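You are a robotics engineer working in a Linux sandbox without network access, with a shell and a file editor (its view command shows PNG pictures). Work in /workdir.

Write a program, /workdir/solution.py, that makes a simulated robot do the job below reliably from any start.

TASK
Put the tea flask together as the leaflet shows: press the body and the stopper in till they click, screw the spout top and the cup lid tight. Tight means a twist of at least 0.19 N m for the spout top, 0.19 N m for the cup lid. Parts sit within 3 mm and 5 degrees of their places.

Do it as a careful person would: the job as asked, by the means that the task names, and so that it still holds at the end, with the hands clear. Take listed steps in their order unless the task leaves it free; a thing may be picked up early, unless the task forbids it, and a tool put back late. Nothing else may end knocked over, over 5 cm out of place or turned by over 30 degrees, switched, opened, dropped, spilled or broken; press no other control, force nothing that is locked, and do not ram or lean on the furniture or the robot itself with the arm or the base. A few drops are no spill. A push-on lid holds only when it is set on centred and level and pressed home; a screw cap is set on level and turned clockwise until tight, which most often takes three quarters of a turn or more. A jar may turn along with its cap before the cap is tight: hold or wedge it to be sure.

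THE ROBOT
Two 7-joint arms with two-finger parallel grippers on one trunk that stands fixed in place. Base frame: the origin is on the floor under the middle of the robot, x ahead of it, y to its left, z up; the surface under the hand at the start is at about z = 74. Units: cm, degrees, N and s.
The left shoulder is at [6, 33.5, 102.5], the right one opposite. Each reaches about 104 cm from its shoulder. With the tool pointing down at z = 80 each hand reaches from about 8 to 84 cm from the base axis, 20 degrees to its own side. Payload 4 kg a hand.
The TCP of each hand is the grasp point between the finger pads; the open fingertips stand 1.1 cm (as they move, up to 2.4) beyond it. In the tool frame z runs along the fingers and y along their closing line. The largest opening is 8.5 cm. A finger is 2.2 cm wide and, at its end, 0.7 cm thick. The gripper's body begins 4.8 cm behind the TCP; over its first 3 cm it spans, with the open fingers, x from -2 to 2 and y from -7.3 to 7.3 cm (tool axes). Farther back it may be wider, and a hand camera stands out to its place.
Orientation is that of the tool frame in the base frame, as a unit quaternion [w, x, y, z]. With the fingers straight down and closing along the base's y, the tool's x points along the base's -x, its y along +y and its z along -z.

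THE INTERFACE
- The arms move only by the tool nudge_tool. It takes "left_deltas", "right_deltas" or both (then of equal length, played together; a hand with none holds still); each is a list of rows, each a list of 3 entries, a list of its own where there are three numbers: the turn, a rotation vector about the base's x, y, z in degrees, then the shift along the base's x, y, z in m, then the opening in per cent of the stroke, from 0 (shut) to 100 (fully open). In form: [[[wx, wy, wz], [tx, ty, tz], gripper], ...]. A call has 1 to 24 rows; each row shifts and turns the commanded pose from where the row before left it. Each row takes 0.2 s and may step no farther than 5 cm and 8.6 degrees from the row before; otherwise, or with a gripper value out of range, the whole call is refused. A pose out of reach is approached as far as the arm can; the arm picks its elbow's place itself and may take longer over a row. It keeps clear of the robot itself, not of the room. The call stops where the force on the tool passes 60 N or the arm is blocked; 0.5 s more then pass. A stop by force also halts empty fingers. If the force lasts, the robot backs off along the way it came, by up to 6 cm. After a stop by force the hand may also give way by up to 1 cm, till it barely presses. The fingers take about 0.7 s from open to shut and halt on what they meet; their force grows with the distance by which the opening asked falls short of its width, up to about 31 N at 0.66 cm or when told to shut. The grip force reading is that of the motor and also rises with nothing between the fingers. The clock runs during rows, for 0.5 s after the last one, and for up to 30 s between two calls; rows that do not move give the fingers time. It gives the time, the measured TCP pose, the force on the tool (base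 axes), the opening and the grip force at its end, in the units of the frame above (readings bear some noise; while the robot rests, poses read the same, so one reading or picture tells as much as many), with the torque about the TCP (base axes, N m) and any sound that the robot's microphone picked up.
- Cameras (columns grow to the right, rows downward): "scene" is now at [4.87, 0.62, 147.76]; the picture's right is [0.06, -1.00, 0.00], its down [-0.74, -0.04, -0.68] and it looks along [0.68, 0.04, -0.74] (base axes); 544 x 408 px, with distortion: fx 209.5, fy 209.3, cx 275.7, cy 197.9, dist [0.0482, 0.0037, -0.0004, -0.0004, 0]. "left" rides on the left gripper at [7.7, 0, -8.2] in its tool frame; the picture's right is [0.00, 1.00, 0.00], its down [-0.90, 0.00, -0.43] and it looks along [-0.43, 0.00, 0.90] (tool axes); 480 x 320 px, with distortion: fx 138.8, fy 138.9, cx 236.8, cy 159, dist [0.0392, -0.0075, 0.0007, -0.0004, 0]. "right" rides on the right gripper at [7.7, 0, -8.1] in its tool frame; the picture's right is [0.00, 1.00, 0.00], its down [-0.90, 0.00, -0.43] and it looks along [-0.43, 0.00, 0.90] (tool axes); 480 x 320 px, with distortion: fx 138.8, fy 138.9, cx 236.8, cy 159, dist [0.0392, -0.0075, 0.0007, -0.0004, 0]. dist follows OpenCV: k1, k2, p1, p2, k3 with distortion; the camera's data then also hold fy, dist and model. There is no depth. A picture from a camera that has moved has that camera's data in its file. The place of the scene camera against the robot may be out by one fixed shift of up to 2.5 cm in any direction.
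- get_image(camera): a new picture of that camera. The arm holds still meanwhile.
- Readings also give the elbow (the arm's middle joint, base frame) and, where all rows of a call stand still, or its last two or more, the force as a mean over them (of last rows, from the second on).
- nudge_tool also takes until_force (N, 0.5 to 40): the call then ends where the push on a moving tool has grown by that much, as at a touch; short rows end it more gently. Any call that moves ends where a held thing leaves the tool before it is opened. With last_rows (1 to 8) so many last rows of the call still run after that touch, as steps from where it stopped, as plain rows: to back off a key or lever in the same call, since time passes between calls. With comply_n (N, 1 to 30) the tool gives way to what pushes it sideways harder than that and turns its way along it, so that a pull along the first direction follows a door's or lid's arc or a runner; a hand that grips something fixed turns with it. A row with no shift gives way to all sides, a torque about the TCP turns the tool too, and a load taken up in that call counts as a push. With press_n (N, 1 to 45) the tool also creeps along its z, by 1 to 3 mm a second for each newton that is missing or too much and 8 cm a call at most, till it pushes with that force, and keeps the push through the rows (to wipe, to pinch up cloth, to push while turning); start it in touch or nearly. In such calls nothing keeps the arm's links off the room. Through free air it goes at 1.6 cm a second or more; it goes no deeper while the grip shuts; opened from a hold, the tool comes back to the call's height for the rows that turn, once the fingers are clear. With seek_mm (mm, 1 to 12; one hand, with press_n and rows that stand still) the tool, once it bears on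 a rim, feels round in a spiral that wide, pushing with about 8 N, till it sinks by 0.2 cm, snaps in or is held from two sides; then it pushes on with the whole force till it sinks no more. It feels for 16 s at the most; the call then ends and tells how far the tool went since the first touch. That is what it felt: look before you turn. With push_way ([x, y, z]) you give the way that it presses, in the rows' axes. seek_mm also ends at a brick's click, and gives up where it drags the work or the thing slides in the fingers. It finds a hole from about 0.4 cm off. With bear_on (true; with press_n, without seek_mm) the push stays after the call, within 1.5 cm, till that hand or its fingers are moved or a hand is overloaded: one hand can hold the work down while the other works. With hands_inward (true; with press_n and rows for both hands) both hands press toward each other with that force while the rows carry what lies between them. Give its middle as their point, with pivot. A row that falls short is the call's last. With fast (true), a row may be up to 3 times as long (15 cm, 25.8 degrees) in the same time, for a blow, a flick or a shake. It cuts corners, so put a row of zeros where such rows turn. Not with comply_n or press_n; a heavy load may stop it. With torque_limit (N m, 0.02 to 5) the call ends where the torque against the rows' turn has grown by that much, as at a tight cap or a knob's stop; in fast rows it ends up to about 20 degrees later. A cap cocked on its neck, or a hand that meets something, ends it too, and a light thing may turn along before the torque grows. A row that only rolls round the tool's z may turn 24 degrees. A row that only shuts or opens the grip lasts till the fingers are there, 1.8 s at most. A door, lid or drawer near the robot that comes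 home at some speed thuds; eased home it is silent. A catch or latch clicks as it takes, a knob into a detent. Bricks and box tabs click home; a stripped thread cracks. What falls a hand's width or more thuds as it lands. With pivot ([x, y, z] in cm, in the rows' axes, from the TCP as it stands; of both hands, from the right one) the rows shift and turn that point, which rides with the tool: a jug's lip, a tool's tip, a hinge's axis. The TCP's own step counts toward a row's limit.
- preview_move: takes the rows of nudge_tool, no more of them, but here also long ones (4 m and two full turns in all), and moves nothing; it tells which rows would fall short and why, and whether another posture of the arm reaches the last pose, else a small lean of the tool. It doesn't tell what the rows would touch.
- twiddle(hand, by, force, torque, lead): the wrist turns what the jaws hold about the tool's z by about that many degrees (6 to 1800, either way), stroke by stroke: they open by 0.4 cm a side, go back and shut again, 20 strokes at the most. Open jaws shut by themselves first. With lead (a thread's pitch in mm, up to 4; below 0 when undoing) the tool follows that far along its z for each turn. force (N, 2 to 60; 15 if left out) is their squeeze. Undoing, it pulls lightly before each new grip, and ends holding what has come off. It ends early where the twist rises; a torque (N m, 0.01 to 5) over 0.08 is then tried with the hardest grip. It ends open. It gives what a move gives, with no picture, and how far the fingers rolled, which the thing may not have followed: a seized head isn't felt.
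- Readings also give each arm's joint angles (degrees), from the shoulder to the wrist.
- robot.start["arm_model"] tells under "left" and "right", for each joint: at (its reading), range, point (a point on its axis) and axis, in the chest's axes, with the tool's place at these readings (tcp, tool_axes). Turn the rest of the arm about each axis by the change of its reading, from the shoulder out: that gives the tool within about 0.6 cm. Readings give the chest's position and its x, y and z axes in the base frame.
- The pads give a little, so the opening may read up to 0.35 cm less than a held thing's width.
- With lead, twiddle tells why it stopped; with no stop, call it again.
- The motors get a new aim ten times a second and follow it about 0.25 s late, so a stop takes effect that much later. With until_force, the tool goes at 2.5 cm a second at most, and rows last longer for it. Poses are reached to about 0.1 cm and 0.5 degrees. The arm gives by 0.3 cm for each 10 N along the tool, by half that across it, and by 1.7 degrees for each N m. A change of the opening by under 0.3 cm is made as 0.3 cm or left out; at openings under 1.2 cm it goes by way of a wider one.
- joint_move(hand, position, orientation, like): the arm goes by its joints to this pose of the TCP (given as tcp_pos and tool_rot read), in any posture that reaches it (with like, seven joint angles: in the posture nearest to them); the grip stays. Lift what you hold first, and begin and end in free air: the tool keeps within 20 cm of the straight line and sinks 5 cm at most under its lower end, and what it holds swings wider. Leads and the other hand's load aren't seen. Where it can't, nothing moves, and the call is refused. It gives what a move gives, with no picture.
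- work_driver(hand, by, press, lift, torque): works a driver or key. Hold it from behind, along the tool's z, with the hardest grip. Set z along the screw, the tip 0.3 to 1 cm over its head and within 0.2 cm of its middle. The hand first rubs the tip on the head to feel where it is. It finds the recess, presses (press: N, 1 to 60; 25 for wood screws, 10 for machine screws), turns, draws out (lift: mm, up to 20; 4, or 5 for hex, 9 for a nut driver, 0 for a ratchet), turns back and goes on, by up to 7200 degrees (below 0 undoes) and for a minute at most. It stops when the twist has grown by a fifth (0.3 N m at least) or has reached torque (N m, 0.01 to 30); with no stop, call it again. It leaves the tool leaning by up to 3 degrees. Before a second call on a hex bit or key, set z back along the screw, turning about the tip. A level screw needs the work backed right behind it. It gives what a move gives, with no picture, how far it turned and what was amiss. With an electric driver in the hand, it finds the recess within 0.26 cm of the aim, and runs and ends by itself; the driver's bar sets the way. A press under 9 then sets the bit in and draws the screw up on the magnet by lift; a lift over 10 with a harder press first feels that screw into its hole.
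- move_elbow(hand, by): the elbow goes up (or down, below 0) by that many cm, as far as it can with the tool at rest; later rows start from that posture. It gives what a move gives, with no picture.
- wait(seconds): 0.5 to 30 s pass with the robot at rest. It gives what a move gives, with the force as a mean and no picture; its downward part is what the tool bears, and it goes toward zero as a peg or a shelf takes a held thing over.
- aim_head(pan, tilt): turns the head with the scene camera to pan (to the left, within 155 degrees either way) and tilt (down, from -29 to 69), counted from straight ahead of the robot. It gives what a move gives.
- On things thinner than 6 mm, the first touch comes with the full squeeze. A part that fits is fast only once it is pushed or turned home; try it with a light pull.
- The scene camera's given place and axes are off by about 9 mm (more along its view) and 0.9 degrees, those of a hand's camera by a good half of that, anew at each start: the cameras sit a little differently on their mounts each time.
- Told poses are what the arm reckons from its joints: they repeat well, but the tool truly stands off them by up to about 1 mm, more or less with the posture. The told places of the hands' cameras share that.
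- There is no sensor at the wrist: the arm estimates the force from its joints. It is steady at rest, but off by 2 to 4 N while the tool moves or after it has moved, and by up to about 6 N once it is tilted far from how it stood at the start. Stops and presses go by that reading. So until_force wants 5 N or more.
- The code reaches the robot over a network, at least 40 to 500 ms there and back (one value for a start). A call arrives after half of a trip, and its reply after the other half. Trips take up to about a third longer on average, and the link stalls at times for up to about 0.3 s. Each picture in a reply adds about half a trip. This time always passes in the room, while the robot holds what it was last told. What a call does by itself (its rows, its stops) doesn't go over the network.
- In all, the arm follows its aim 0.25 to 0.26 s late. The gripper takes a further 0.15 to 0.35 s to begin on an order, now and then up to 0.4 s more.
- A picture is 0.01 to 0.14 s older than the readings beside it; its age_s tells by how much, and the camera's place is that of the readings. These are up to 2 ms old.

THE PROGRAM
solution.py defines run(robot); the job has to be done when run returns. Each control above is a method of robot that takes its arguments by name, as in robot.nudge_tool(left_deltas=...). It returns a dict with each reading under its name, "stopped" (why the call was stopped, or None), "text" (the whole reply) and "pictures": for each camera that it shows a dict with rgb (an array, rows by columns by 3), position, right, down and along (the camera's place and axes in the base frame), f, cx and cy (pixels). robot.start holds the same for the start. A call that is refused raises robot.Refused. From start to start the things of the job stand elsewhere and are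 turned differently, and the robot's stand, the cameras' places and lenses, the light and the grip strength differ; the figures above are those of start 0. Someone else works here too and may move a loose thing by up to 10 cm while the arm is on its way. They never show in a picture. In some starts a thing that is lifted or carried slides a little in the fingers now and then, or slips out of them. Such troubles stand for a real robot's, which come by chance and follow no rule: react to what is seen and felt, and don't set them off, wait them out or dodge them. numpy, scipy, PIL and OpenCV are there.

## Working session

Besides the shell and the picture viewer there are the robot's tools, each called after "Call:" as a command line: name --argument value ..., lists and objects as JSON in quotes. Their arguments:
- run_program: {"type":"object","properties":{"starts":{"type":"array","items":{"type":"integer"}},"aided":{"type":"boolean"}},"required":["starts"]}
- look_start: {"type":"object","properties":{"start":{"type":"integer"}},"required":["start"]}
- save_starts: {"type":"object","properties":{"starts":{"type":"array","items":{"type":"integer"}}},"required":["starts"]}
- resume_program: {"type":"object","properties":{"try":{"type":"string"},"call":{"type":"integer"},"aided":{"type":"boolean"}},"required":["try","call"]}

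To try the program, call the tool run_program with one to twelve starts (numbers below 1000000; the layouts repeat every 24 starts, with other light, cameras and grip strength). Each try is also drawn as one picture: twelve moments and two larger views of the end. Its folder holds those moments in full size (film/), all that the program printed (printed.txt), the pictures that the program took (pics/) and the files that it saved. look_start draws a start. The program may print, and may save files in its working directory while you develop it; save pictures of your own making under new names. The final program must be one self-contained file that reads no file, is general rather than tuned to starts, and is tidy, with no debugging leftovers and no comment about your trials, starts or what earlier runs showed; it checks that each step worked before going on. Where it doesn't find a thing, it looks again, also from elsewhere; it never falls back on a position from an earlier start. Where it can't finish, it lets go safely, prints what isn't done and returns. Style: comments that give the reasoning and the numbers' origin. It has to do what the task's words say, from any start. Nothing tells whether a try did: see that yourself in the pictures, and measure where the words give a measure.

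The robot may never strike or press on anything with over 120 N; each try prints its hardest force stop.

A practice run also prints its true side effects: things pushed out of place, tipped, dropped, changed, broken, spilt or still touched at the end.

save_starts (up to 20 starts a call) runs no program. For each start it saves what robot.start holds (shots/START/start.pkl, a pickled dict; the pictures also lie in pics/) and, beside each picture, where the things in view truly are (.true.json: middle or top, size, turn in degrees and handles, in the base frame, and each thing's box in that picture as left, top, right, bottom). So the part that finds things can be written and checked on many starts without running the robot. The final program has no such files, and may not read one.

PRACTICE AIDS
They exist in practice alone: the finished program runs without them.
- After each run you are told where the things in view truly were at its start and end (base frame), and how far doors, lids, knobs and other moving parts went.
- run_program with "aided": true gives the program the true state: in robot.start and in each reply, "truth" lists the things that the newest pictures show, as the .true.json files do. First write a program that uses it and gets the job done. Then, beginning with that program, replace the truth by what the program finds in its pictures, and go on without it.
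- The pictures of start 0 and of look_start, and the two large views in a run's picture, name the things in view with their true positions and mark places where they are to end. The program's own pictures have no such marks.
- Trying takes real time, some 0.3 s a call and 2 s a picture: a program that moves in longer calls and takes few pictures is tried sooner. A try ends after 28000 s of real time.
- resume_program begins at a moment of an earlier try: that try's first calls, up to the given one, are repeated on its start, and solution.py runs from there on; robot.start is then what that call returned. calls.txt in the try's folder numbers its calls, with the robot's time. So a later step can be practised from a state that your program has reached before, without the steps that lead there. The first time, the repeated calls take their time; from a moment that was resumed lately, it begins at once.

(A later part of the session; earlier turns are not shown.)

```bash
cd /workdir; cat src/50_plan.py
```

```text
# ---------------------------------------------------------------------------------------------
# Planning
# ---------------------------------------------------------------------------------------------

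# The flask is built where the left hand reaches it from above and the right one from the side.
HOME = np.array([43.0, -5.0, TABLE])
HOLD_HEIGHT = 8.3         # the right hand holds the bare stretch of body between sleeve and ring
WATCH_FROM = 8.0          # or waits that far back, clear of the left hand's fingers
PLAY = 2.0                # the fingers open that much wider than a part
EASY = 2.6                # a grip that costs less is well within the arm's limits and has room

Grasp = namedtuple("Grasp", "cost hand tool width")


def level_pose(flask, back, height=HOLD_HEIGHT):
    """The right hand's pose beside the flask: level, pointing left, its camera on top."""
    return Pose(np.array([flask[0], flask[1] - 0.7 - back, TABLE + height]), pointing(90, 90))


class Bench:
    """What is known of the table, and the moves that this allows.

    Everything counts as solid down to the table, so a hand that is clear in some pose can also
    get there, and away, straight from above."""

    def __init__(self, left, right):
        self.left, self.right = left, right
        self.leaflet = None
        self.poses = {}               # of the parts that lie about, and of the flask
        self.flask = BOOT             # what has been built so far
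        self.station = None           # "watching" or "holding" while the right hand is at the flask
        self.failed = []              # the tool's poses in grasps that came to nothing
        self.unseen = []              # footprints of where something unknown may stand

    @property
    def site(self):
        """Where the flask is, or is to be."""
        pose = self.poses.get(self.flask)
        near = pose is not None and flat(pose.p - HOME) < (3 if self.flask is BOOT else 11)
        return pose.p if near else HOME

    def others(self, part):
        return [(other, pose) for other, pose in self.poses.items() if other is not part]

    def work_zone(self, finished):
        """The right arm's room at the flask, as footprints of its knuckles, its wrist with the camera,
        and its forearm; with finished, also the most that it and the flask will take."""
        x, y, _ = self.site
        back = 0 if self.station == "holding" and not finished else WATCH_FROM
        rows = [[x, y - 4 - (0 if finished else back), x, y - 6 - back, 7.5, TABLE + 10.5],
                [x, y - 13, x, y - 30 - back, 5.0, TABLE + 18],
                [x, y - 32, x, y - 32 - back, 7.0, 140.0]]
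        return rows + finished * [[x - 2.6, y, x + 2.6, y, 3.1, TABLE + 18.7]]

    def obstacles(self, hand, without=None, planned=False):
        """Footprints of all that this hand must avoid; with planned, while the flask is being built."""
        other = self.right if hand is self.left else self.left
        rows = [[-50, 150, 200, 150, 100, 200], [25, -155, 200, -155, 100, 100]]   # wall, other kit
        rows += self.unseen
        for part, pose in self.others(without):
            rows += part.footprints(pose)
        if planned or (self.station and hand is self.left):
            rows += self.work_zone(planned)
        else:
            x, y, _ = other.home.p               # its knuckles, and its wrist ahead of them
            rows += [[x + 2, y, *other.shoulder[:2], 8.0, 200], [x, y, x + 15, y, 5.5, 200]]
        return np.array(rows)

    def gaps(self, points, obstacles):
        """How far each point is beside, and how far above, each obstacle and the leaflet."""
        start, run = obstacles[:, :2], obstacles[:, 2:4] - obstacles[:, :2]
        offset = points[:, None, :2] - start
        share = np.clip((offset * run).sum(2) / ((run * run).sum(1) + 1e-9), 0, 1)
        beside = flat(offset - share[..., None] * run) - obstacles[:, 4]
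        above = points[:, 2:] - obstacles[:, 5]
        if self.leaflet is None:
            return beside, above
        x, y, z = self.leaflet.pose.local(points).T + [[1.0], [0], [0]]       # it is known to 1 cm
        slope = Leaflet.SLOPE[2] / Leaflet.SLOPE[0]
        return (np.column_stack([beside, np.maximum(-x, np.abs(y) - 22.5)]),
                np.column_stack([above, z - np.clip(slope * x, 0, 28)]))

    def clearance(self, points, obstacles):
        return np.maximum(*self.gaps(points, obstacles)).min()

    def way(self, hand, start, goal, load, obstacles):
        """Poses that lead from start to goal over everything between, or None if there are none.
        Where the hand has no room to turn on the straight way, that bows toward the table's middle."""
        first, last = hand.angles(start), hand.angles(goal)
        for bow in (0, 7, 14):
            count = int(max((flat(goal.p - start.p) + 3 * bow) / 3.3, np.linalg.norm(last - first) / 8)) + 2
            poses = [Pose(start.p + s * (goal.p - start.p) - hand.sign * bow * np.sin(np.pi * s) * EY,
                          pointing(*(first + s * (last - first)))) for s in np.linspace(0, 1, count)]
            poses = [hand.drawn_in(pose, BASKET.height) for pose in poses]      # it may pass over a part
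            heights = self.heights(poses, load, obstacles)
            if heights.max() < 118:                                 # the arms reach no higher
                poses = [Pose(np.array([*pose.p[:2], z]), pose.R) for pose, z in zip(poses, heights)]
                return poses[:1] + poses + poses[-1:] + [goal]      # a pause keeps each corner square
        return None

    def heights(self, poses, load, obstacles):
        """The height at which to pass each of these poses: one rise and one descent in all. The
        margins allow for the arm's cutting corners and for errors in the places. A load stays low,
        so that it doesn't fall far if it slips; but over what is tall enough to be toppled, it gets
        2 cm more in which to slide down in the fingers."""
        points, heights = hand_points(STROKE if load is None else load.width), []
        if load is not None:
            points = np.vstack([points, load.pose.world(load.part.hull)])
        for pose in poses:
            cloud = pose.world(points)
            beside, above = self.gaps(cloud, obstacles)
            near = beside < np.where(above < -40, 0.0, 2.0)        # what is too high can only be passed
            lowest = cloud[:, 2].min() - TABLE
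            rise = -min(lowest, above[near].min(initial=np.inf))
            if load is None:
                heights.append(pose.p[2] + max(rise + 2.5, 0))
            else:
                margin = 1.6 + 2.0 * ramp(lowest + rise, 7, 12)
                heights.append(max(pose.p[2] + rise + margin, min(poses[0].p[2], poses[-1].p[2])))
        heights = np.max([np.pad(heights, 1, "edge")[k:k + len(poses)] for k in range(3)], 0)
        return np.minimum(np.maximum.accumulate(heights), np.maximum.accumulate(heights[::-1])[::-1])

    def hover(self, part, pose, tool, width):
        """The pose over a grip from which the camera sees the part whole, past the fingertips."""
        lowest = tool.world(hand_points(min(width + PLAY, STROKE)))[:, 2].min()
        return tool.shifted(max(5.0, pose.world(part.hull)[:, 2].max() + 2.5 - lowest) * UP)

    def difficulty(self, hand, part, pose, tool, width, obstacles):
        """The cost of gripping or releasing a part so; infinite if it can't be done. The least gaps
        are a few times the millimetre to which the hand and the parts are placed."""
        cost = hand.strain(tool)
        if cost < np.inf:
            cost += hand.strain(self.hover(part, pose, tool, width).shifted(3 * UP))
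        if cost == np.inf:
            return cost
        opening = min(width + PLAY, STROKE)
        body = tool.world(hand_points(opening, 8))              # palm, wrist and camera
        room = self.clearance(tool.world(hand_points(opening)), obstacles)
        if (room < 0.35 or body[:, 2].min() < TABLE + 0.7
                or tool.world(hand_points(opening, 4))[:, 2].min() < TABLE + 0.3
                or self.clearance(body, np.array(part.footprints(pose))) < 0.2):
            return np.inf
        return cost + 3 * ramp(room, 2.0, 0.0) ** 2

    def grasp_at(self, hand, part, pose, yaw, pitch, obstacles):
        """The easiest grip with that yaw and pitch. A lying part leaves no choice of yaw, so there
        the hand may lean round it to reach farther; the long body may be taken anywhere along it."""
        best = Grasp(np.inf, hand, None, None)
        for lean, along in product((0, 12, -12, 22, -22) if pose.lying else (0,),
                                   (None, 5.5, 3.0, 8.0) if part is BODY and pose.tilt > 20 else (None,)):
            tool, width = part.grip(pose, pointing(yaw, pitch, lean), along)
            cost = (abs(wrap(yaw - hand.azimuth(pose.p))) / 300 + abs(pitch) / 40 + abs(lean) / 20
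                    + 0.6 * bool(along) + 1.5 * sum(tool.resembles(old) for old in self.failed))
            if cost < best.cost and (not lean or tool.world(hand_points(width))[:, 2].min() > TABLE + 0.2):
                cost += self.difficulty(hand, part, pose, tool, width, obstacles)
                if cost < best.cost:
                    best = Grasp(cost, hand, tool, width)
        return best

    def grasps(self, hand, part, pose, pitches, planned=False):
        """The ways in which this hand can grip a part, the easiest first."""
        if part is RING:            # the loop must lie between the fingers
            yaws = bearing(pose.R[:, 0]) + np.array([0, 12, -12, 180, 192, 168])
        elif pose.lying:
            yaws = bearing(pose.R[:, 2]) + np.array([0, 180])
        else:
            yaws = hand.azimuth(pose.p) + np.arange(-120, 121, 20)
        obstacles = self.obstacles(hand, part, planned)
        found = [self.grasp_at(hand, part, pose, *angles, obstacles) for angles in product(yaws, pitches)]
        return sorted((grasp for grasp in found if grasp.tool), key=lambda grasp: grasp.cost)

    def ready(self, part, pose):
        """Whether the building can go on with a part there: the flask on its site, any other part
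        upright, out of the right arm's way, and free for the left hand from straight above."""
        if pose.tilt > 20 or part is self.flask:
            return pose.tilt <= 20 and flat(pose.p - self.site) < 3
        return (self.clearance(pose.world(part.hull), np.array(self.work_zone(True))) > 1.5
                and bool(self.grasps(self.left, part, pose, [0], planned=True)))

    def free_spots(self, part, near, lying=False):
        """Spots where a part would have room, the best first and no two close together. The left
        hand, pointing down, reaches 69 cm from its shoulder, and most easily about 52."""
        if part is self.flask and not lying:
            return [HOME]
        spots = grid(np.arange(44.0 if lying else 39.0, 72, 1.5), np.arange(-26.0, 37, 1.5))
        extent = part.height / 2 + 1 if lying else part.radius + (1.5 if part is RING else 0)
        room = self.gaps(spots, self.obstacles(self.left, part, planned=not lying))[0].min(1) - extent
        cost = (3 * ramp(room, 5.5, 1.0) + flat(spots - near) / 40
                + ramp(np.abs(flat(spots - self.left.shoulder) - 52), 8, 18))
        cost[(room < 1.5) | (flat(spots - self.left.shoulder) > 69)] = np.inf
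        best = []
        while len(best) < 12 and cost.min() < np.inf:
            best.append(spots[cost.argmin()])
            cost[flat(spots - best[-1]) < 5] = np.inf
        return best

    def releases(self, hand, load, spot, tilt):
        """Poses in which a load can be let go at a spot with a tilt, the easiest first: each as
        (cost, the tool's pose, the part's pose). At steeper pitches the hand would meet the table."""
        part, obstacles, found = load.part, self.obstacles(hand, load.part), []
        pitches = {wrap(load.upright - tilt), wrap(load.upright + tilt)}
        for pitch, offset in product([p for p in pitches if -50 < p < 75], range(-140, 141, 20)):
            R = pointing(hand.azimuth(spot) + offset, pitch)
            pose = part.resting(spot, R @ load.pose.R)
            tool = pose @ load.pose.inverse()
            drop = max(0, TABLE + 0.1 - tool.world(hand_points(load.width)[:36])[:, 2].min())
            tool = tool.shifted(drop * UP)
            cost = self.difficulty(hand, part, pose, tool, load.width, obstacles)
            if drop < 1.5 and cost < np.inf and self.clearance(pose.world(part.hull), obstacles) > 1.0:
                found.append((cost + drop + abs(offset) / 300, tool, pose))
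        return sorted(found, key=lambda release: release[0])

    def carry(self, hand, start, load, spots, tilt, good, limit=np.inf):
        """The first release at one of the spots that the arm can get to and that is good."""
        for spot in spots:
            for cost, tool, pose in self.releases(hand, load, spot, tilt)[:4]:
                if cost < limit and good(pose):
                    way = self.way(hand, start, tool, load, self.obstacles(hand, load.part))
                    if way and all(hand.strain(step) < np.inf for step in way[::2]):
                        return tool, pose
        return None

    def transfer(self, part, pose, hands, tilt, spots, good, limit):
        """A grasp and a release, neither of which costs over a limit, that bring a part to one of
        the spots with a tilt; or None."""
        turning = abs(pose.tilt - tilt) > 20        # a quarter turn must begin at a slant to end at one
        pitches = (-45, -38, -30, 45, 52, 60, 68) if turning else (0, 15, 25, 35, 45, -15, -30)
        grasps = [grasp for hand, pitch in product(hands, pitches)
                  for grasp in self.grasps(hand, part, pose, [pitch])[:2] if grasp.cost < limit]
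        for grasp in sorted(grasps, key=lambda grasp: grasp.cost):
            _, hand, tool, width = grasp
            load, hover = Load(part, tool.inverse() @ pose, width), self.hover(part, pose, tool, width)
            release = self.carry(hand, tool, load, spots, tilt, good, limit)
            if release and self.way(hand, hand.pose, hover, None, self.obstacles(hand)):
                return grasp, release
        return None

    def next_move(self, part, hands, away=()):
        """A transfer that makes a part ready; failing that, one after which another can; failing that,
        one that brings it out into the open; or None. With away, the part only has to make room:
        it must end a hand's width (15 cm) from those points."""
        def direct(pose, hands, limit):
            # A flat part that is let go at a slant of less than its tipping angle falls upright.
            for slant in (0, 30, 50) if part in (BOOT, LID) and pose.tilt > 20 else (0,):
                move = self.transfer(part, pose, hands, slant, final,
                                     lambda end: part is not RING or self.ready(part, end), limit)
                if move:
                    return move
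            return None

        pose = self.poses[part]
        middle = pose.world(part.middle)
        final = [spot for spot in self.free_spots(part, middle)
                 if all(flat(spot - point) > 15 for point in away)
                 and (part is RING or self.ready(part, Pose(spot, np.eye(3))))]
        if away:
            return direct(pose, hands, np.inf)
        both = (self.left,) if self.station else (self.left, self.right)
        spots = self.free_spots(part, (HOME + middle) / 2, lying=True)[:6]
        # The range of pitches lets one transfer right a part by about 115 degrees at the most.
        tilts = [tilt for tilt in sorted(part.tilts) if pose.tilt - 115 < tilt < pose.tilt + 20]
        for limit in (EASY, np.inf):
            move = direct(pose, hands, limit)
            for tilt in tilts:
                move = move or self.transfer(part, pose, hands, tilt, spots,
                                             lambda end: direct(end, both, limit), limit)
            if move:
                return move
        spots = [spot for spot in spots if flat(spot - HOME) < flat(middle - HOME) - 5]
        return self.transfer(part, pose, hands, tilts[-1], spots, lambda end: True, np.inf)

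    def view(self, hand, spot, distance, turned=0, aside=(0, 0)):
        """A pose from which this hand's camera sees a spot that far beyond the TCP, or None."""
        obstacles, best = self.obstacles(hand), (np.inf, None)
        for yaw, pitch in product((0, 30, -30, 60, -60), (0, 15, 30, 45)):
            R = pointing(hand.azimuth(spot) + turned + yaw, pitch)
            tool = Pose(spot - R @ [1.0 + aside[0], aside[1], distance], R)
            cost = hand.strain(tool) + hand.strain(tool.shifted(4 * UP)) + abs(yaw) / 30 + pitch / 30
            if cost < best[0] and self.clearance(tool.world(hand_points(STROKE)), obstacles) > 2.5:
                best = (cost, tool)
        return best[1]
```

```bash
cd /workdir; cat src/10_head.py src/20_parts.py
```

```text
"""Puts the tea flask together as its leaflet shows.

Every part is a body of revolution of known outline, so it is found and measured by laying that
outline over the pictures. The parts are first set out upright within the left hand's reach. Then
the left hand brings them from above, one by one, while the right hand, held level, watches the
joint from the side and steadies the flask. Units: cm, degrees, N; base frame unless said otherwise.
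"""
from collections import namedtuple
from functools import cached_property, lru_cache
from itertools import product

import cv2
import numpy as np
from scipy.ndimage import binary_fill_holes
from scipy.optimize import least_squares
from scipy.spatial.transform import Rotation

TABLE = 74.0                    # height of the work top, from the robot's description
ROOM = ((28.0, 100.0), (-54.0, 48.0))      # x and y of the table between its front edge, the wall on
                                           # the left and the other kit on the right
EX, EY, UP = np.eye(3)


class GiveUp(Exception):
    """The job can't be finished."""


class Mishap(Exception):
    """A step went wrong in a way that looking again and retrying can mend."""


# ---------------------------------------------------------------------------------------------
# Geometry
# ---------------------------------------------------------------------------------------------

def unit(v):
    return v / np.maximum(np.linalg.norm(v, axis=-1, keepdims=True), 1e-9)


def turn(vector):
    """The rotation matrix of a rotation vector in degrees."""
    return Rotation.from_rotvec(np.radians(vector)).as_matrix()


def turn_between(start, end):
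    """The rotation vector, in degrees, that takes one orientation to another."""
    return np.degrees(Rotation.from_matrix(end @ start.T).as_rotvec())


def wrap(angle):
    return (angle + 180) % 360 - 180


def ramp(x, zero, one):
    return np.clip((x - zero) / (one - zero), 0, 1)


def grid(xs, ys, z=TABLE):
    return np.stack(np.meshgrid(xs, ys, [z], indexing="ij"), -1).reshape(-1, 3)


def bearing(v):
    return np.degrees(np.arctan2(v[1], v[0]))


def heading(angle):
    return np.array([np.cos(np.radians(angle)), np.sin(np.radians(angle)), 0.0])


def flat(v):
    return np.hypot(v[..., 0], v[..., 1])


def leaning(yaw, tilt=0.0):
    """A part's orientation: its x toward yaw, then its axis tipped over toward that side."""
    return turn(yaw * UP) @ turn(tilt * EY)


def pointing(yaw, pitch=0.0, lean=0.0):
    """A tool orientation: fingers down, camera toward yaw, then the fingers swung that way by
    pitch, and to the left of it by lean."""
    return turn(yaw * UP) @ turn(lean * EX) @ turn(-pitch * EY) @ turn(180 * EX)


class Pose(namedtuple("Pose", "p R")):
    """A position and a rotation matrix."""

    def __matmul__(self, other):
        return Pose(self.p + self.R @ other.p, self.R @ other.R)

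    def inverse(self):
        return Pose(-self.R.T @ self.p, self.R.T)

    def world(self, points):
        return self.p + points @ self.R.T

    def local(self, points):
        return (points - self.p) @ self.R

    def shifted(self, by):
        return Pose(self.p + by, self.R)

    def resembles(self, other):
        return np.allclose(self.p, other.p, atol=1.0) and np.allclose(self.R, other.R, atol=0.1)

    @property
    def tilt(self):
        """The angle of the z axis from straight up."""
        return np.degrees(np.arccos(np.clip(self.R[2, 2], -1, 1)))

    @property
    def lying(self):
        return 20 < self.tilt < 160


# ---------------------------------------------------------------------------------------------
# The parts
# ---------------------------------------------------------------------------------------------

BLUE, CORK, ORANGE, RED, BLACK, STEEL, HOLLOW, PEACH, CREAM, TAN, GROUND = range(11)


class Part:
    """A body of revolution, its origin in the middle of its underside.

    outlines: closed, anticlockwise lists of (radius, height, material of the face that begins
    there). reach: the fingertips come down to that height on it. tilts: the angles of its axis at
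    which it can rest on the table. loop: points along anything that sticks out of it."""

    def __init__(self, name, outlines, reach, tilts, loop=np.zeros((0, 3))):
        self.name, self.reach, self.tilts, self.loop = name, reach, tilts, loop
        self.outlines = [np.array(outline, float) for outline in outlines]
        table = np.vstack(self.outlines)
        self.corner, self.material = table[:, :2], table[:, 2].astype(int)
        self.run = np.vstack([np.roll(o, -1, 0) for o in self.outlines])[:, :2] - self.corner
        self.normal = unit(self.run[:, ::-1] * [1, -1])
        self.previous = np.concatenate([np.roll(rows, 1) for rows in np.split(
            np.arange(len(table)), np.cumsum([len(o) for o in self.outlines])[:-1])])
        self.radius, self.height = self.corner.max(0)
        self.middle = self.height / 2 * UP
        self.hull = np.vstack([loop] + [r * heading(angle) + z * UP for r, z in self.corner
                                        for angle in range(0, 360, 30)])

    def width(self, low, high):
        """Its greatest width between two heights."""
        z0, z1 = self.corner[:, 1], self.corner[:, 1] + self.run[:, 1]
        return 2 * self.corner[(np.maximum(z0, z1) > low) & (np.minimum(z0, z1) < high), 0].max()

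    def grip(self, pose, R, along=None):
        """The pose in which a tool with orientation R grips it, and its width there.

        Its axis passes through the pads 1 cm from their tips. Unless told where along it, they go
        as far as they may: from above to its reach, from below to just past its middle."""
        axis = pose.R[:, 2]
        tips = np.array([[-1.1, 0, 1.0], [1.1, 0, 1.0]]) @ R.T
        if axis @ R[:, 2] < 0.1:
            width, deepest = self.width(self.reach, np.inf), self.reach - (tips @ axis).min()
        else:
            end = min(self.height - 0.15, max(2.5, 0.55 * self.height))
            width, deepest = self.width(0, end), end - (tips @ axis).max()
        centre = pose.p + (along or deepest) * axis
        centre[2] = max(centre[2], TABLE + 0.15 - tips[:, 2].min())
        return Pose(centre - (fingertip(width) - 1.0) * R[:, 2], R), width

    def footprints(self, pose):
        """Rows of (x, y, x, y, radius, top): strips with round ends that cover it from above."""
        inset = min(0.4 * self.radius, self.height / 2)
        ends = pose.world(np.outer([inset, self.height - inset], UP))
        top = pose.world(self.hull)[:, 2].max()
        rows = [[*ends[0, :2], *ends[1, :2], self.radius, top]]
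        if len(self.loop):
            rows.append([*ends[0, :2], *pose.world(self.loop.mean(0))[:2], 1.3, top])
        return rows

    def resting(self, where, R):
        """The pose with that orientation in which it rests on the table, its middle over where."""
        offset, tilt = R @ self.middle, np.arccos(np.clip(R[2, 2], -1, 1))
        lowest = (self.corner @ [-np.sin(tilt), np.cos(tilt)]).min()
        return Pose(np.array([where[0] - offset[0], where[1] - offset[1], TABLE - lowest]), R)

    def cast(self, pose, eye, rays):
        """Distance to the first face that each ray meets (inf if none), and its material."""
        o, d = pose.local(eye), (rays @ pose.R)[:, None, :]
        a, b = self.normal.T
        rest = (self.normal * self.corner).sum(1) - b * o[2]     # a face is a*r + b*z = constant
        qa = a * a * flat(d) ** 2 - (b * d[..., 2]) ** 2
        qb = a * a * (d[..., :2] @ o[:2]) + rest * b * d[..., 2]
        qc = a * a * (o[:2] @ o[:2]) - rest ** 2
        square = np.where(np.abs(a) < 1e-6, 0.0, qb * qb - qa * qc)
        with np.errstate(invalid="ignore", divide="ignore"):
            t = (-qb + np.array([-1, 1])[:, None, None] * np.sqrt(square)) / qa
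            hit = o + t[..., None] * d
            dr, dz = flat(hit) - self.corner[:, 0], hit[..., 2] - self.corner[:, 1]
            share = (dr * self.run[:, 0] + dz * self.run[:, 1]) / (self.run ** 2).sum(1)
            good = (t > 0) & (share >= 0) & (share <= 1) & (np.abs(dr * a + dz * b) < 1e-3)
        t = np.where(good, t, np.inf).min(0)
        return t.min(1), self.material[t.argmin(1)]

    def edges(self, pose, eye, spacing):
        """Points, tangents and weights along the lines that show as edges from eye. The points
        stand a hair off the surface, so that the face they belong to doesn't hide them."""
        o = pose.local(eye)
        toward, rho = np.arctan2(o[1], o[0]), max(flat(o), 1e-6)
        rows = []

        def add(angle, r, z, outward, around, up, weight):
            c, s = np.cos(angle), np.sin(angle)
            rows.append(np.column_stack(np.broadcast_arrays(
                r * c, r * s, z, outward * c - around * s, outward * s + around * c, up, weight)))

        for i, (r, z) in enumerate(self.corner):
            before, after = self.normal[self.previous[i]], self.normal[i]
            if r > 0:
                count = int(np.clip(2 * np.pi * r / spacing, 12, 90))
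                angle = toward + (np.arange(count) + 0.5) * 2 * np.pi / count
                front = [n[0] * (rho * np.cos(angle - toward) - r) + n[1] * (o[2] - z) > 0
                         for n in (before, after)]
                materials = {self.material[self.previous[i]], self.material[i]}
                # A contour or a change of material always shows; a sharp crease only by shading.
                # The body's peach fades into its cream without an edge.
                inner = 0.3 if before @ after < 0.5 else 0.0
                if len(materials) > 1 and materials != {PEACH, CREAM}:
                    inner = 1.0
                weight = np.where(front[0] != front[1], 1.0, inner * front[0])
                off = 0.008 * unit(before + after)
                add(angle, r + off[0], z + off[1], 0, 1, 0, weight * 2 * np.pi * r / count)
            if after[0] > 0.1:
                cos = (r - after[1] * (o[2] - z) / after[0]) / rho
                length = np.linalg.norm(self.run[i])
                count = int(np.ceil(length / spacing))
                spots = self.corner[i] + 0.008 * after + np.outer((np.arange(count) + 0.5) / count,
                                                                   self.run[i])
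                outward, up = self.run[i] / length
                for side in (-1, 1) if abs(cos) < 1 else ():
                    add(toward + side * np.arccos(cos), *spots.T, outward, 0, up, length / count)
        rows = np.vstack(rows)
        rows = rows[rows[:, 6] > 0]
        points = pose.world(rows[:, :3])
        seen = self.spares(pose, eye, points)
        return points[seen], rows[seen, 3:6] @ pose.R.T, rows[seen, 6]

    def spares(self, pose, eye, points):
        """Whether each point can be seen past this part."""
        return self.cast(pose, eye, unit(points - eye))[0] > np.linalg.norm(points - eye, axis=1) - 0.03


# The outlines were measured in close side views of the parts held in the fingers.
BOOT = Part("boot", [[
    (0, 0, BLUE), (2.9, 0, BLUE), (3.1, 0.2, BLUE), (3.1, 1.6, BLUE), (2.8, 1.6, BLUE),
    (2.68, 1.5, BLUE), (2.68, 0.4, BLUE), (0, 0.4, BLUE)]], 0.3, (0, 90, 180))
BODY = Part("body", [[
    (0, 0, PEACH), (2.4, 0, PEACH), (2.6, 0.2, PEACH), (2.6, 5.0, CREAM), (2.6, 9.6, CREAM),
    (2.45, 9.8, CREAM), (2.2, 9.8, STEEL), (2.2, 12.3, STEEL), (2.12, 12.4, STEEL),
    (1.95, 12.4, HOLLOW), (1.95, 0.5, HOLLOW), (0, 0.5, STEEL)]], 7.0, (90, 0, 180))
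SLEEVE = Part("cork sleeve", [[
    (2.7, 0, CORK), (2.95, 0, CORK), (2.95, 4.8, CORK), (2.7, 4.8, CORK)]], 3.0, (0, 90))
RING = Part("carry ring", [[
    (2.3, 0, ORANGE), (2.7, 0, ORANGE), (2.7, 0.8, ORANGE), (2.3, 0.8, ORANGE)]], 0.15, (0,),
    loop=np.array([heading(a) * [1.55, 1.15, 0] + [4.1, 0, 0.4] for a in range(-100, 101, 20)]))
BASKET = Part("tea basket", [[
    (0, 0, STEEL), (1.5, 0, STEEL), (1.75, 0.25, STEEL), (1.75, 5.2, STEEL), (2.1, 5.2, STEEL),
    (2.1, 6.1, STEEL), (1.5, 6.1, HOLLOW), (1.5, 0.3, HOLLOW), (0, 0.3, STEEL)]], 5.3, (0, 86, 180))
LID = Part("strainer lid", [[
    (0, 0, STEEL), (1.4, 0, STEEL), (1.4, 0.6, STEEL), (1.8, 0.6, STEEL), (1.8, 0.88, STEEL),
    (0.58, 0.88, BLACK), (0.58, 2.05, BLACK), (0, 2.05, BLACK)]], 1.1, (0, 136))
SPOUT = Part("spout top", [[
    (2.33, 0, BLACK), (2.73, 0, BLACK), (2.75, 2.8, BLACK), (2.35, 2.8, BLACK), (2.35, 4.85, BLACK),
    (2.2, 5.0, BLACK), (1.18, 5.0, BLACK), (1.18, 5.6, BLACK), (0.8, 5.6, BLACK), (0.8, 4.4, BLACK),
    (2.25, 4.4, BLACK)]], 1.2, (0, 90, 147))
STOPPER = Part("stopper", [[
    (0, 0, RED), (0.68, 0, RED), (0.75, 0.08, RED), (0.75, 0.8, RED), (1.2, 0.8, RED),
    (1.2, 1.9, RED), (1.1, 2.0, RED), (0, 2.0, RED)]], 0.95, (0, 58, 90, 180))
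CUP = Part("cup lid", [[
    (2.38, 0, STEEL), (2.68, 0, STEEL), (2.74, 0.13, BLACK), (2.72, 1.2, STEEL), (2.7, 4.68, STEEL),
    (2.53, 4.8, TAN), (0, 4.8, TAN), (0, 4.5, HOLLOW), (2.38, 4.5, HOLLOW)]], 2.2, (0, 90, 180))
PARTS = (BOOT, BODY, SLEEVE, RING, BASKET, LID, SPOUT, STOPPER, CUP)      # the leaflet's order

# Heights over the table of a part's underside, which follow from the outlines. mouth: there it
# begins to fit closely on its host. stop: the hand lowers it that far. seat: there it ends.
# The caps stop on their threads, two turns of 0.35 cm above their seats. The sleeve stops where the
# palm nears the neck, and slides the rest of the way.
Joint = namedtuple("Joint", "host mouth stop seat")
JOINTS = {BOOT: Joint(None, 0.0, 0.0, 0.0), BODY: Joint(BOOT, 1.6, 0.4, 0.4),
          SLEEVE: Joint(BODY, 10.2, 4.6, 1.6), RING: Joint(BODY, 12.8, 10.2, 10.2),
          BASKET: Joint(BODY, 12.8, 7.6, 7.6), LID: Joint(BASKET, 13.7, 13.1, 13.1),
          SPOUT: Joint(BODY, 13.7, 11.8, 11.1), STOPPER: Joint(SPOUT, 16.7, 15.9, 15.9),
          CUP: Joint(SPOUT, 16.1, 14.65, 13.9)}
PRESSED, SCREWED = (BODY, STOPPER), (SPOUT, CUP)


def assembled(parts):
    """These parts in their seats, as one part; it can be gripped like the body."""
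    outlines = [part.outlines[0] + [0, JOINTS[part].seat, 0] for part in parts]
    return Part("flask", outlines, JOINTS[BODY].seat + BODY.reach, (0, 93))


# ---------------------------------------------------------------------------------------------
# The hand's shape
# ---------------------------------------------------------------------------------------------

def fingertip(opening):
    """How far the tips stand beyond the TCP: 1.1 when open, 2.4 when shut, on a 5.75 cm link."""
    return np.sqrt(5.75 ** 2 - (opening / 2 - 0.55) ** 2) - 3.3


def hand_boxes(opening):
    """The hand as boxes (low corner, high corner) in the tool frame, the two pads first; from the
    robot's description and from pictures of one hand taken by the other."""
    h, tip = opening / 2, fingertip(opening)
    finger = [[(-1.1, h, tip - 3.8), (1.1, h + 0.7, tip)],
              [(-0.8, h + 0.7, tip - 3.8), (0.8, h + 1.4, tip - 0.6)],
              [(-1.9, h - 0.1, tip - 5.6), (1.9, h + 3.1, tip - 3.7)],
              [(-1.9, min(h, 2.0), -9.0), (1.9, 6.1 + 0.28 * h, tip - 5.6)]]
    boxes = []
    for low, high in finger:
        boxes += [[low, high], [(low[0], -high[1], low[2]), (high[0], -low[1], high[2])]]
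    return np.array(boxes + [[(-2.0, -4.2, -10.0), (2.0, 4.2, -4.7)],        # palm
                             [(-5.4, -1.6, -11.7), (-2.8, 1.6, -7.9)],       # box on its back
                             [(-3.9, -3.9, -33.0), (3.9, 3.9, -9.9)],        # wrist
                             [(3.5, -4.7, -16.0), (8.0, 4.7, -13.4)],        # the wrist's own visor
                             [(6.1, -1.4, -11.2), (9.3, 1.4, -8.0)]])        # camera


@lru_cache(maxsize=None)
def hand_points(opening, first_box=0):
    """Points at most 2 cm apart on the surface of the hand's boxes, from the given box on."""
    clouds = []
    for low, high in hand_boxes(opening)[first_box:]:
        ticks = [np.linspace(a, b, int(np.ceil((b - a) / 2)) + 1) for a, b in zip(low, high)]
        cloud = np.stack(np.meshgrid(*ticks), -1).reshape(-1, 3)
        clouds.append(cloud[((cloud == low) | (cloud == high)).any(1)])
    return np.vstack(clouds)
```

```bash
cd /workdir; sed -n 195,428p src/30_vision.py; cat tmp/i2.py tmp/i3.py dev/iddata.py
```

```text
def edge_scores(picture, part, pose, shifts):
    """The share of the part's edges that the picture shows, at pose moved by each shift."""
    points, along, length = part.edges(pose, picture.pose.p, 0.5)
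    step = picture.project(points + 0.01 * along) - picture.project(points)
    weight = length * np.linalg.norm(step, axis=1) + 1e-9
    way = np.rint(np.degrees(np.arctan2(step[:, 0], -step[:, 1])) / 30).astype(int) % 6
    row, col, usable = picture.lookup(points + shifts[:, None])
    return np.where(usable, picture.steps[way, row, col], 0.2) @ weight / weight.sum()


def scan(picture, part, orientations, area, count):
    """The few likeliest resting poses of a part within an area of the table, by colours and edges."""
    (x0, x1), (y0, y1) = area
    centre = np.array([(x0 + x1) / 2, (y0 + y1) / 2, TABLE])
    step = np.clip(1.2 * picture.pixel_size(centre), 0.35, 0.6) * (1.5 if part is BODY else 1)
    spots = grid(np.arange(x0, x1, step), np.arange(y0, y1, step))
    # Only spots with something other than table at the part's middle are worth scoring.
    row, col, usable = picture.lookup(spots + min(part.height / 2, part.radius) * UP)
    marked = cv2.blur(picture.fitness[list(set(part.material) - {CREAM})].max(0), (2, 2))
    span = 2 * int(np.ceil(part.radius / picture.pixel_size(centre))) + 1
    spots = spots[usable & (cv2.dilate(marked, np.ones((span, span), np.uint8))[row, col] > 0.55)]
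    # A part looks much the same within a tile a third as wide as it is far away.
    tile = np.linalg.norm(centre - picture.pose.p) / 3
    tiles = np.unique(np.floor(spots[:, :2] / tile), axis=0, return_inverse=True)[1].ravel()
    scores = np.zeros((len(spots), len(orientations)))
    for t in set(tiles):
        mine = spots[tiles == t]
        for k, R in enumerate(orientations):
            pose, shifts = part.resting(mine.mean(0), R), mine - mine.mean(0)
            scores[tiles == t, k] = np.sqrt(colour_scores(picture, part, pose, shifts)
                                            * edge_scores(picture, part, pose, shifts))
    best, poses = scores.max(1), []
    while len(poses) < count and len(best) and best.max() > 0.2:
        i = best.argmax()
        poses.append(part.resting(spots[i], orientations[scores[i].argmax()]))
        best[flat(spots - spots[i]) < part.radius / 2] = 0
    return poses


Sighting = namedtuple("Sighting", "score fit")


def examine(picture, part, pose, slack=1.0, others=()):
    """Fits a resting part near pose, and scores the result by its edges and colours together."""
    swing = (0, 0, 10) if pose.lying else (0, 0, 0)
    reach = np.clip(slack / picture.pixel_size(pose.p), 3, 8)
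    fit = fit_edges(picture, part, pose, (slack, slack, 0), swing, others, reach)
    if part is RING:
        fit = fit._replace(pose=turned_to_loop(picture, fit.pose))
    # Seen from below most parts have few edges, which are easily matched by chance.
    trust = np.sqrt(ramp(fit.share, 0.2, 0.6)) * (0.88 if pose.tilt > 120 else 1)
    return Sighting(trust * likeness(picture, part, fit), fit)


def likeness(picture, part, fit, ground=0.75):
    return np.sqrt(fit.match * colour_scores(picture, part, fit.pose, np.zeros((1, 3)), ground)[0])


def turned_to_loop(picture, pose):
    """The ring's pose, turned about its axis to where its loop shows; as it was if none does."""
    turns = [pose.R @ leaning(angle) for angle in range(0, 360, 3)]
    row, col, usable = picture.lookup(np.array([Pose(pose.p, R).world(RING.loop) for R in turns]))
    score = (picture.fitness[[ORANGE, CORK, RED]][:, row, col].max(0) * usable).mean(1)
    score = sum(np.roll(score, k) for k in range(-2, 3)) / 5
    return Pose(pose.p, turns[score.argmax()]) if score.max() > 0.2 else pose


class Leaflet:
    """The instruction board. It is 42 by 31 cm and leans back by 35 degrees; its frame has the
    origin in the middle of its foot, x to the back and y to the left."""
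    SLOPE = np.array([np.sin(np.radians(35)), 0, np.cos(np.radians(35))])

    def __init__(self, foot, yaw):
        self.pose = Pose(np.array([*foot[:2], TABLE]), leaning(yaw))

    @classmethod
    def find(cls, picture):
        """Finds it by two drawings: the blue boot at top left and the brown top view at bottom right."""
        angle = np.radians(np.arange(0, 360, 45))
        feet = grid(np.arange(65, 125, 1.0), np.arange(-35, 45, 1.0))
        best = (0.5, None)
        for yaw in range(-24, 25, 3):
            score = 0
            for material, left, up, wide, high in ((BLUE, 16.3, 22.2, 3.7, 2.4), (CORK, -8.4, 5.4, 3.2, 3.2)):
                for size, sign in ((0.7, 1), (1.4, -1)):
                    ring = (np.outer(left + size * wide * np.cos(angle), EY)
                            + np.outer(up + size * high * np.sin(angle), cls.SLOPE))
                    row, col, _ = picture.lookup(feet[:, None] + ring @ leaning(yaw).T)
                    score = score + sign * picture.fitness[material, row, col].mean(1) / 2
            if score.max() > best[0]:
                best = (score.max(), cls(feet[score > score.max() - 0.02].mean(0), yaw))
        return best[1]

    def hides(self, eye, points):
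        start, way = self.pose.local(eye), (points - eye) @ self.pose.R
        normal = np.cross(EY, self.SLOPE)
        t = -(start @ normal) / np.where(np.abs(way @ normal) < 1e-9, 1e-9, way @ normal)
        hit = start + t[:, None] * way
        return (t > 0) & (t < 1) & (np.abs(hit[:, 1]) < 22) & (hit @ self.SLOPE < 33)


def visible_edges(picture, part, pose, others=()):
    """The part's edge points that the picture can show: points, pixels, normals, weights (pixels
    of edge for each point), and the share that they make of all its edges."""
    eye = picture.pose.p
    points, along, length = part.edges(pose, eye, 2.0 * picture.pixel_size(pose.world(part.middle)))
    uv = picture.project(points)
    step = (picture.project(points + 0.01 * along) - uv) / 0.01
    seen = picture.inside(uv) & ~picture.hidden(points)
    for other, other_pose in others:
        if in_the_way(other, other_pose, eye, points):
            seen &= other.spares(other_pose, eye, points)
    return (points[seen], uv[seen], unit(step[seen, ::-1] * [1, -1]),
            (length * np.linalg.norm(step, axis=1))[seen], length[seen].sum() / max(length.sum(), 1e-6))


def in_the_way(part, pose, eye, points):
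    """A quick test by the sphere around a part: may it hide any of the points?"""
    offside = np.cross(unit(points - eye), pose.world(part.middle) - eye)
    return (np.linalg.norm(offside, axis=1) < np.hypot(part.radius, part.height / 2)).any()


def edge_candidates(picture, uv, normals, reach):
    """Offsets (px) and strengths (0 to 1) of the colour steps along each normal."""
    along = np.arange(-reach - 1.5, reach + 1.6, 0.5)
    spots = (uv[:, None] + along[:, None] * normals[:, None]).astype(np.float32)
    side = (normals[:, None, ::-1] * [1, -1]).astype(np.float32)
    colour = sum(cv2.remap(picture.rgb, spots + k * side, None, cv2.INTER_LINEAR,
                           borderMode=cv2.BORDER_REPLICATE) for k in (-1, 0, 1)) / 3
    step = np.linalg.norm(colour[:, 4:] - colour[:, :-4], axis=2)
    level = colour[:, 2:-2].mean(2)
    low, mid, high = step[:, :-2], step[:, 1:-1], step[:, 2:]
    peak = (mid >= low) & (mid > high)
    shift = 0.25 * (high - low) / np.maximum(2 * mid - low - high, 1e-3)
    return along[3:-3] + np.where(peak, shift, 0), peak * step_strength(mid, level[:, 1:-1])


Fit = namedtuple("Fit", "pose match share information")


def fit_edges(picture, part, pose, shift, swing=(0, 0, 0), others=(), reach=4.0):
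    """Moves a part's pose till its edges lie on those in the picture.

    shift and swing are how far (cm, degrees) it may be off along and about the base's axes. Each
    point weighs all the steps near it, under a window that narrows, so that stray edges drop out.
    match is the share of the edges in view that were found, share that of the edges in view."""
    spread = np.maximum(np.concatenate([shift, np.radians(swing)]), 1e-4)
    moved = np.zeros(6)
    for window in (reach, min(reach, 3.0), 2.0):
        points, uv, normals, weight, share = visible_edges(picture, part, pose, others)
        if len(points) < 8:
            return Fit(pose, 0.0, 0.0, np.zeros((3, 3)))
        offsets, strength = edge_candidates(picture, uv, normals, window)
        middle = pose.world(part.middle)
        slope = np.column_stack([((picture.project(points + 0.01 * axis) - uv) * normals).sum(1)
                                 for axis in np.eye(3)]) / 0.01
        slope = np.hstack([slope, np.cross(points - middle, slope)])
        step = np.zeros(6)
        for width in np.geomspace(window / 2, 0.6, 8):
            error = offsets - (slope @ step)[:, None]
            belief = strength * np.exp(-0.5 * (error / width) ** 2)
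            found = np.minimum(belief.sum(1), 1)
            belief *= (weight / (belief.sum(1) + 0.15))[:, None] / (2 * width) ** 2
            information = (slope.T * belief.sum(1)) @ slope
            step = np.linalg.solve(information + np.diag(spread ** -2),
                                   slope.T @ (belief * offsets).sum(1) - moved / spread ** 2)
        moved += step
        R = turn(np.degrees(step[3:]))
        pose = Pose(middle + step[:3] + R @ (pose.p - middle), R @ pose.R)
    return Fit(pose, weight @ found / weight.sum(), share, information[:3, :3])


def likeliest(picture, part, tilts, area, others, count=3, yaw=0):
    """Sightings of a part resting at any of these tilts within an area, the best first. Where the
    picture doesn't tell which way it is turned, it is given the yaw."""
    picture.exclude(others)
    sightings = []
    for tilt in tilts:
        orientations = [leaning(yaw + angle, tilt) for angle in (range(0, 360, 15) if tilt % 180 else [0])]
        sightings += [examine(picture, part, pose, others=others)
                      for pose in scan(picture, part, orientations, area, count)]
    return sorted(sightings, key=lambda sighting: -sighting.score)


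def square(spot, half):
    return (spot[0] - half, spot[0] + half), (spot[1] - half, spot[1] + half)


class Mount:
    """How a camera sits off its told place, learnt from its views of parts standing on the table.

    Each stay of a part is one unknown spot, and all views of it must agree. shift is how far (cm)
    the camera may be off, slack how far the spots may be from where they are believed to be."""

    def __init__(self, shift, slack):
        self.spread, self.slack = np.repeat([shift, 1.0], 3), slack
        self.error, self.notes, self.spots, self.solved = np.zeros(6), [], {}, 0

    def correct(self, picture):
        picture.pose = picture.told @ Pose(self.error[:3], turn(self.error[3:]))

    def note(self, picture, part, pose, others, stay, believed):
        """Keeps where a part appears to be, seen from the camera, with the weight that this has."""
        fit = fit_edges(picture, part, pose, (0.5, 0.5, 0.5), others=others, reach=3.0)
        if fit.match > 0.4 and fit.share > 0.6:
            R, point = picture.pose.R, picture.pose.local(fit.pose.world(part.middle))
            # The outline's own errors add about 0.5 mm, and 2 % to a distance told by size.
            variance = (np.linalg.inv(R.T @ fit.information @ R + 1e-3 * np.eye(3))
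                        + 0.05 ** 2 * np.eye(3) + 0.02 ** 2 * np.outer(point, point))
            self.spots.setdefault(stay, believed.world(part.middle))
            self.notes.append((list(self.spots).index(stay), *picture.told, point,
                               np.linalg.cholesky(np.linalg.inv(variance)).T))

    def solve(self):
        if not self.notes:
            return
        which, eyes, axes, points, weights = map(np.array, zip(*self.notes))
        spots = np.array(list(self.spots.values()))

        def misfit(x):
            moves = x[6:].reshape(-1, 2)
            told = np.einsum("ni,nij->nj", (spots + moves @ np.eye(2, 3))[which] - eyes, axes)
            off = (told - x[:3]) @ turn(x[3:6]) - points
            return np.concatenate([np.einsum("nij,nj->ni", weights, off).ravel(),
                                   x[:6] / self.spread, moves.ravel() / self.slack])

        x = np.concatenate([self.error, np.zeros(2 * len(spots))])
        for loss in ("soft_l1", "cauchy"):          # the first converges widely, the second drops strays
            x = least_squares(misfit, x, loss=loss, max_nfev=40).x
        self.error, self.solved = x[:6], len(self.notes)


exec(open('/workdir/dev/iddata.py').read())
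import time
C=cases(sys.argv[1].split(','),'stopper'); out=[]
SH=Part("stopper", [[(0, 0, RED), (0.75, 0, RED), (0.75, 0.8, RED), (1.2, 0.8, RED),(1.2, 2.0, RED), (0, 2.0, RED)]], 0.95, (0, 58, 90, 180))
H=[(0,0),(180,0)]+[(t,y) for t in (58,90) for y in range(0,360,15)]
def patch(pic,c):
    eye=pic.pose.p; way=unit(c-eye); a=unit(np.cross(way,UP+0.01*EX)); t=np.linspace(-2.0,2.0,44)
    plane=(c+t[:,None,None]*a+t[:,None]*np.cross(way,a)).reshape(-1,3); uv=pic.project(plane).astype(np.float32)
    return plane,cv2.remap(pic.rgb,uv[:,:1].reshape(44,44),uv[:,1:].reshape(44,44),cv2.INTER_LINEAR).reshape(-1,3)
for c in C[int(sys.argv[2])::2]:
    R=[]
    for n in c['pics']:
        pic,d=getpic(c['run'],n); pic.exclude([]); rows=[]
        plane,rgb=patch(pic,c['centre']); rays=unit(plane-pic.pose.p)
        red=np.log((rgb[:,0]+6)/(rgb[:,1]+6)); red-=np.percentile(red,25); m=np.clip(red/(0.8*np.percentile(red,88)),0,1); m=ramp(m,0.15,0.85)
        for t,y in H:
            pose=STOPPER.resting(c['centre'],leaning(y,t))
            f1=fit_edges(pic,STOPPER,pose,(1,1,0),(0,0,3*(t%180>0)),reach=6.0)
            f2=fit_edges(pic,SH,f1.pose,(.3,.3,0),(0,0,3*(t%180>0)),reach=3.0)
            dist,mat=STOPPER.cast(f1.pose,pic.pose.p,rays); hit=np.isfinite(dist)
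            h=cv2.GaussianBlur(hit.reshape(44,44).astype(np.float32),(0,0),1.0).ravel()
            iou=np.minimum(h,m).sum()/np.maximum(h,m).sum()
            rows.append((f1.match,f2.match,iou,colour_scores(pic,STOPPER,f1.pose,np.zeros((1,3)))[0]))
        R.append(rows)
    out.append((c,np.array(R)))
pickle.dump((H,out),open(f'tmp/i2_{sys.argv[2]}.pkl','wb'))
import pickle,numpy as np
H,a=pickle.load(open('tmp/i2_0.pkl','rb')); a+=pickle.load(open('tmp/i2_1.pkl','rb'))[1]; T=np.array([h[0] for h in H])
for name,f in dict(old=lambda R:np.sqrt(R[...,0]*R[...,3]),sharp=lambda R:np.sqrt(R[...,1]*R[...,3]),iou=lambda R:R[...,2],both=lambda R:R[...,2]*np.sqrt(R[...,1])).items():
    M={}
    for c,R in a:
        s=f(R).mean(0); t=min((0,58,90,180),key=lambda t:abs(t-c['tilt']))
        M.setdefault(t,[]).append(s[T==t].max()-s[T!=t].max())
    print(name); [print('  ',t,np.sort(v).round(3)) for t,v in sorted(M.items())]
import sys,re
_a=sys.argv; sys.argv=sys.argv[:1]; _n=__name__; __name__='x'
exec(open('/workdir/dev/lp.py').read())
sys.argv=_a; __name__=_n
def cases(batches,name=None):
    out=[]
    for run in sorted(sum([glob.glob(f'runs/{b}_*') for b in batches],[])):
        cur=None
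        for l in open(run+'/log.txt'):
            if ' IDENT ' in l: cur=dict(run=run,pics=[],name=re.search(r'IDENT (.*?) \[',l)[1])
            m=re.search(r'pic (\d+) (left|right)',l)
            if m and cur: cur['pics'].append(int(m[1]))
            if 'IDENTIFIED' in l:
                m=re.search(r'true (\d+) \[(.*)\]',l)
                cur['tilt']=int(m[1]); cur['centre']=np.array(m[2].split(),float); cur['said']=l.split(cur['name'])[1].split('true')[0]
                if (name is None or cur['name']==name) and len(cur['pics'])>1: out.append(cur)
                cur=None
    return out
```

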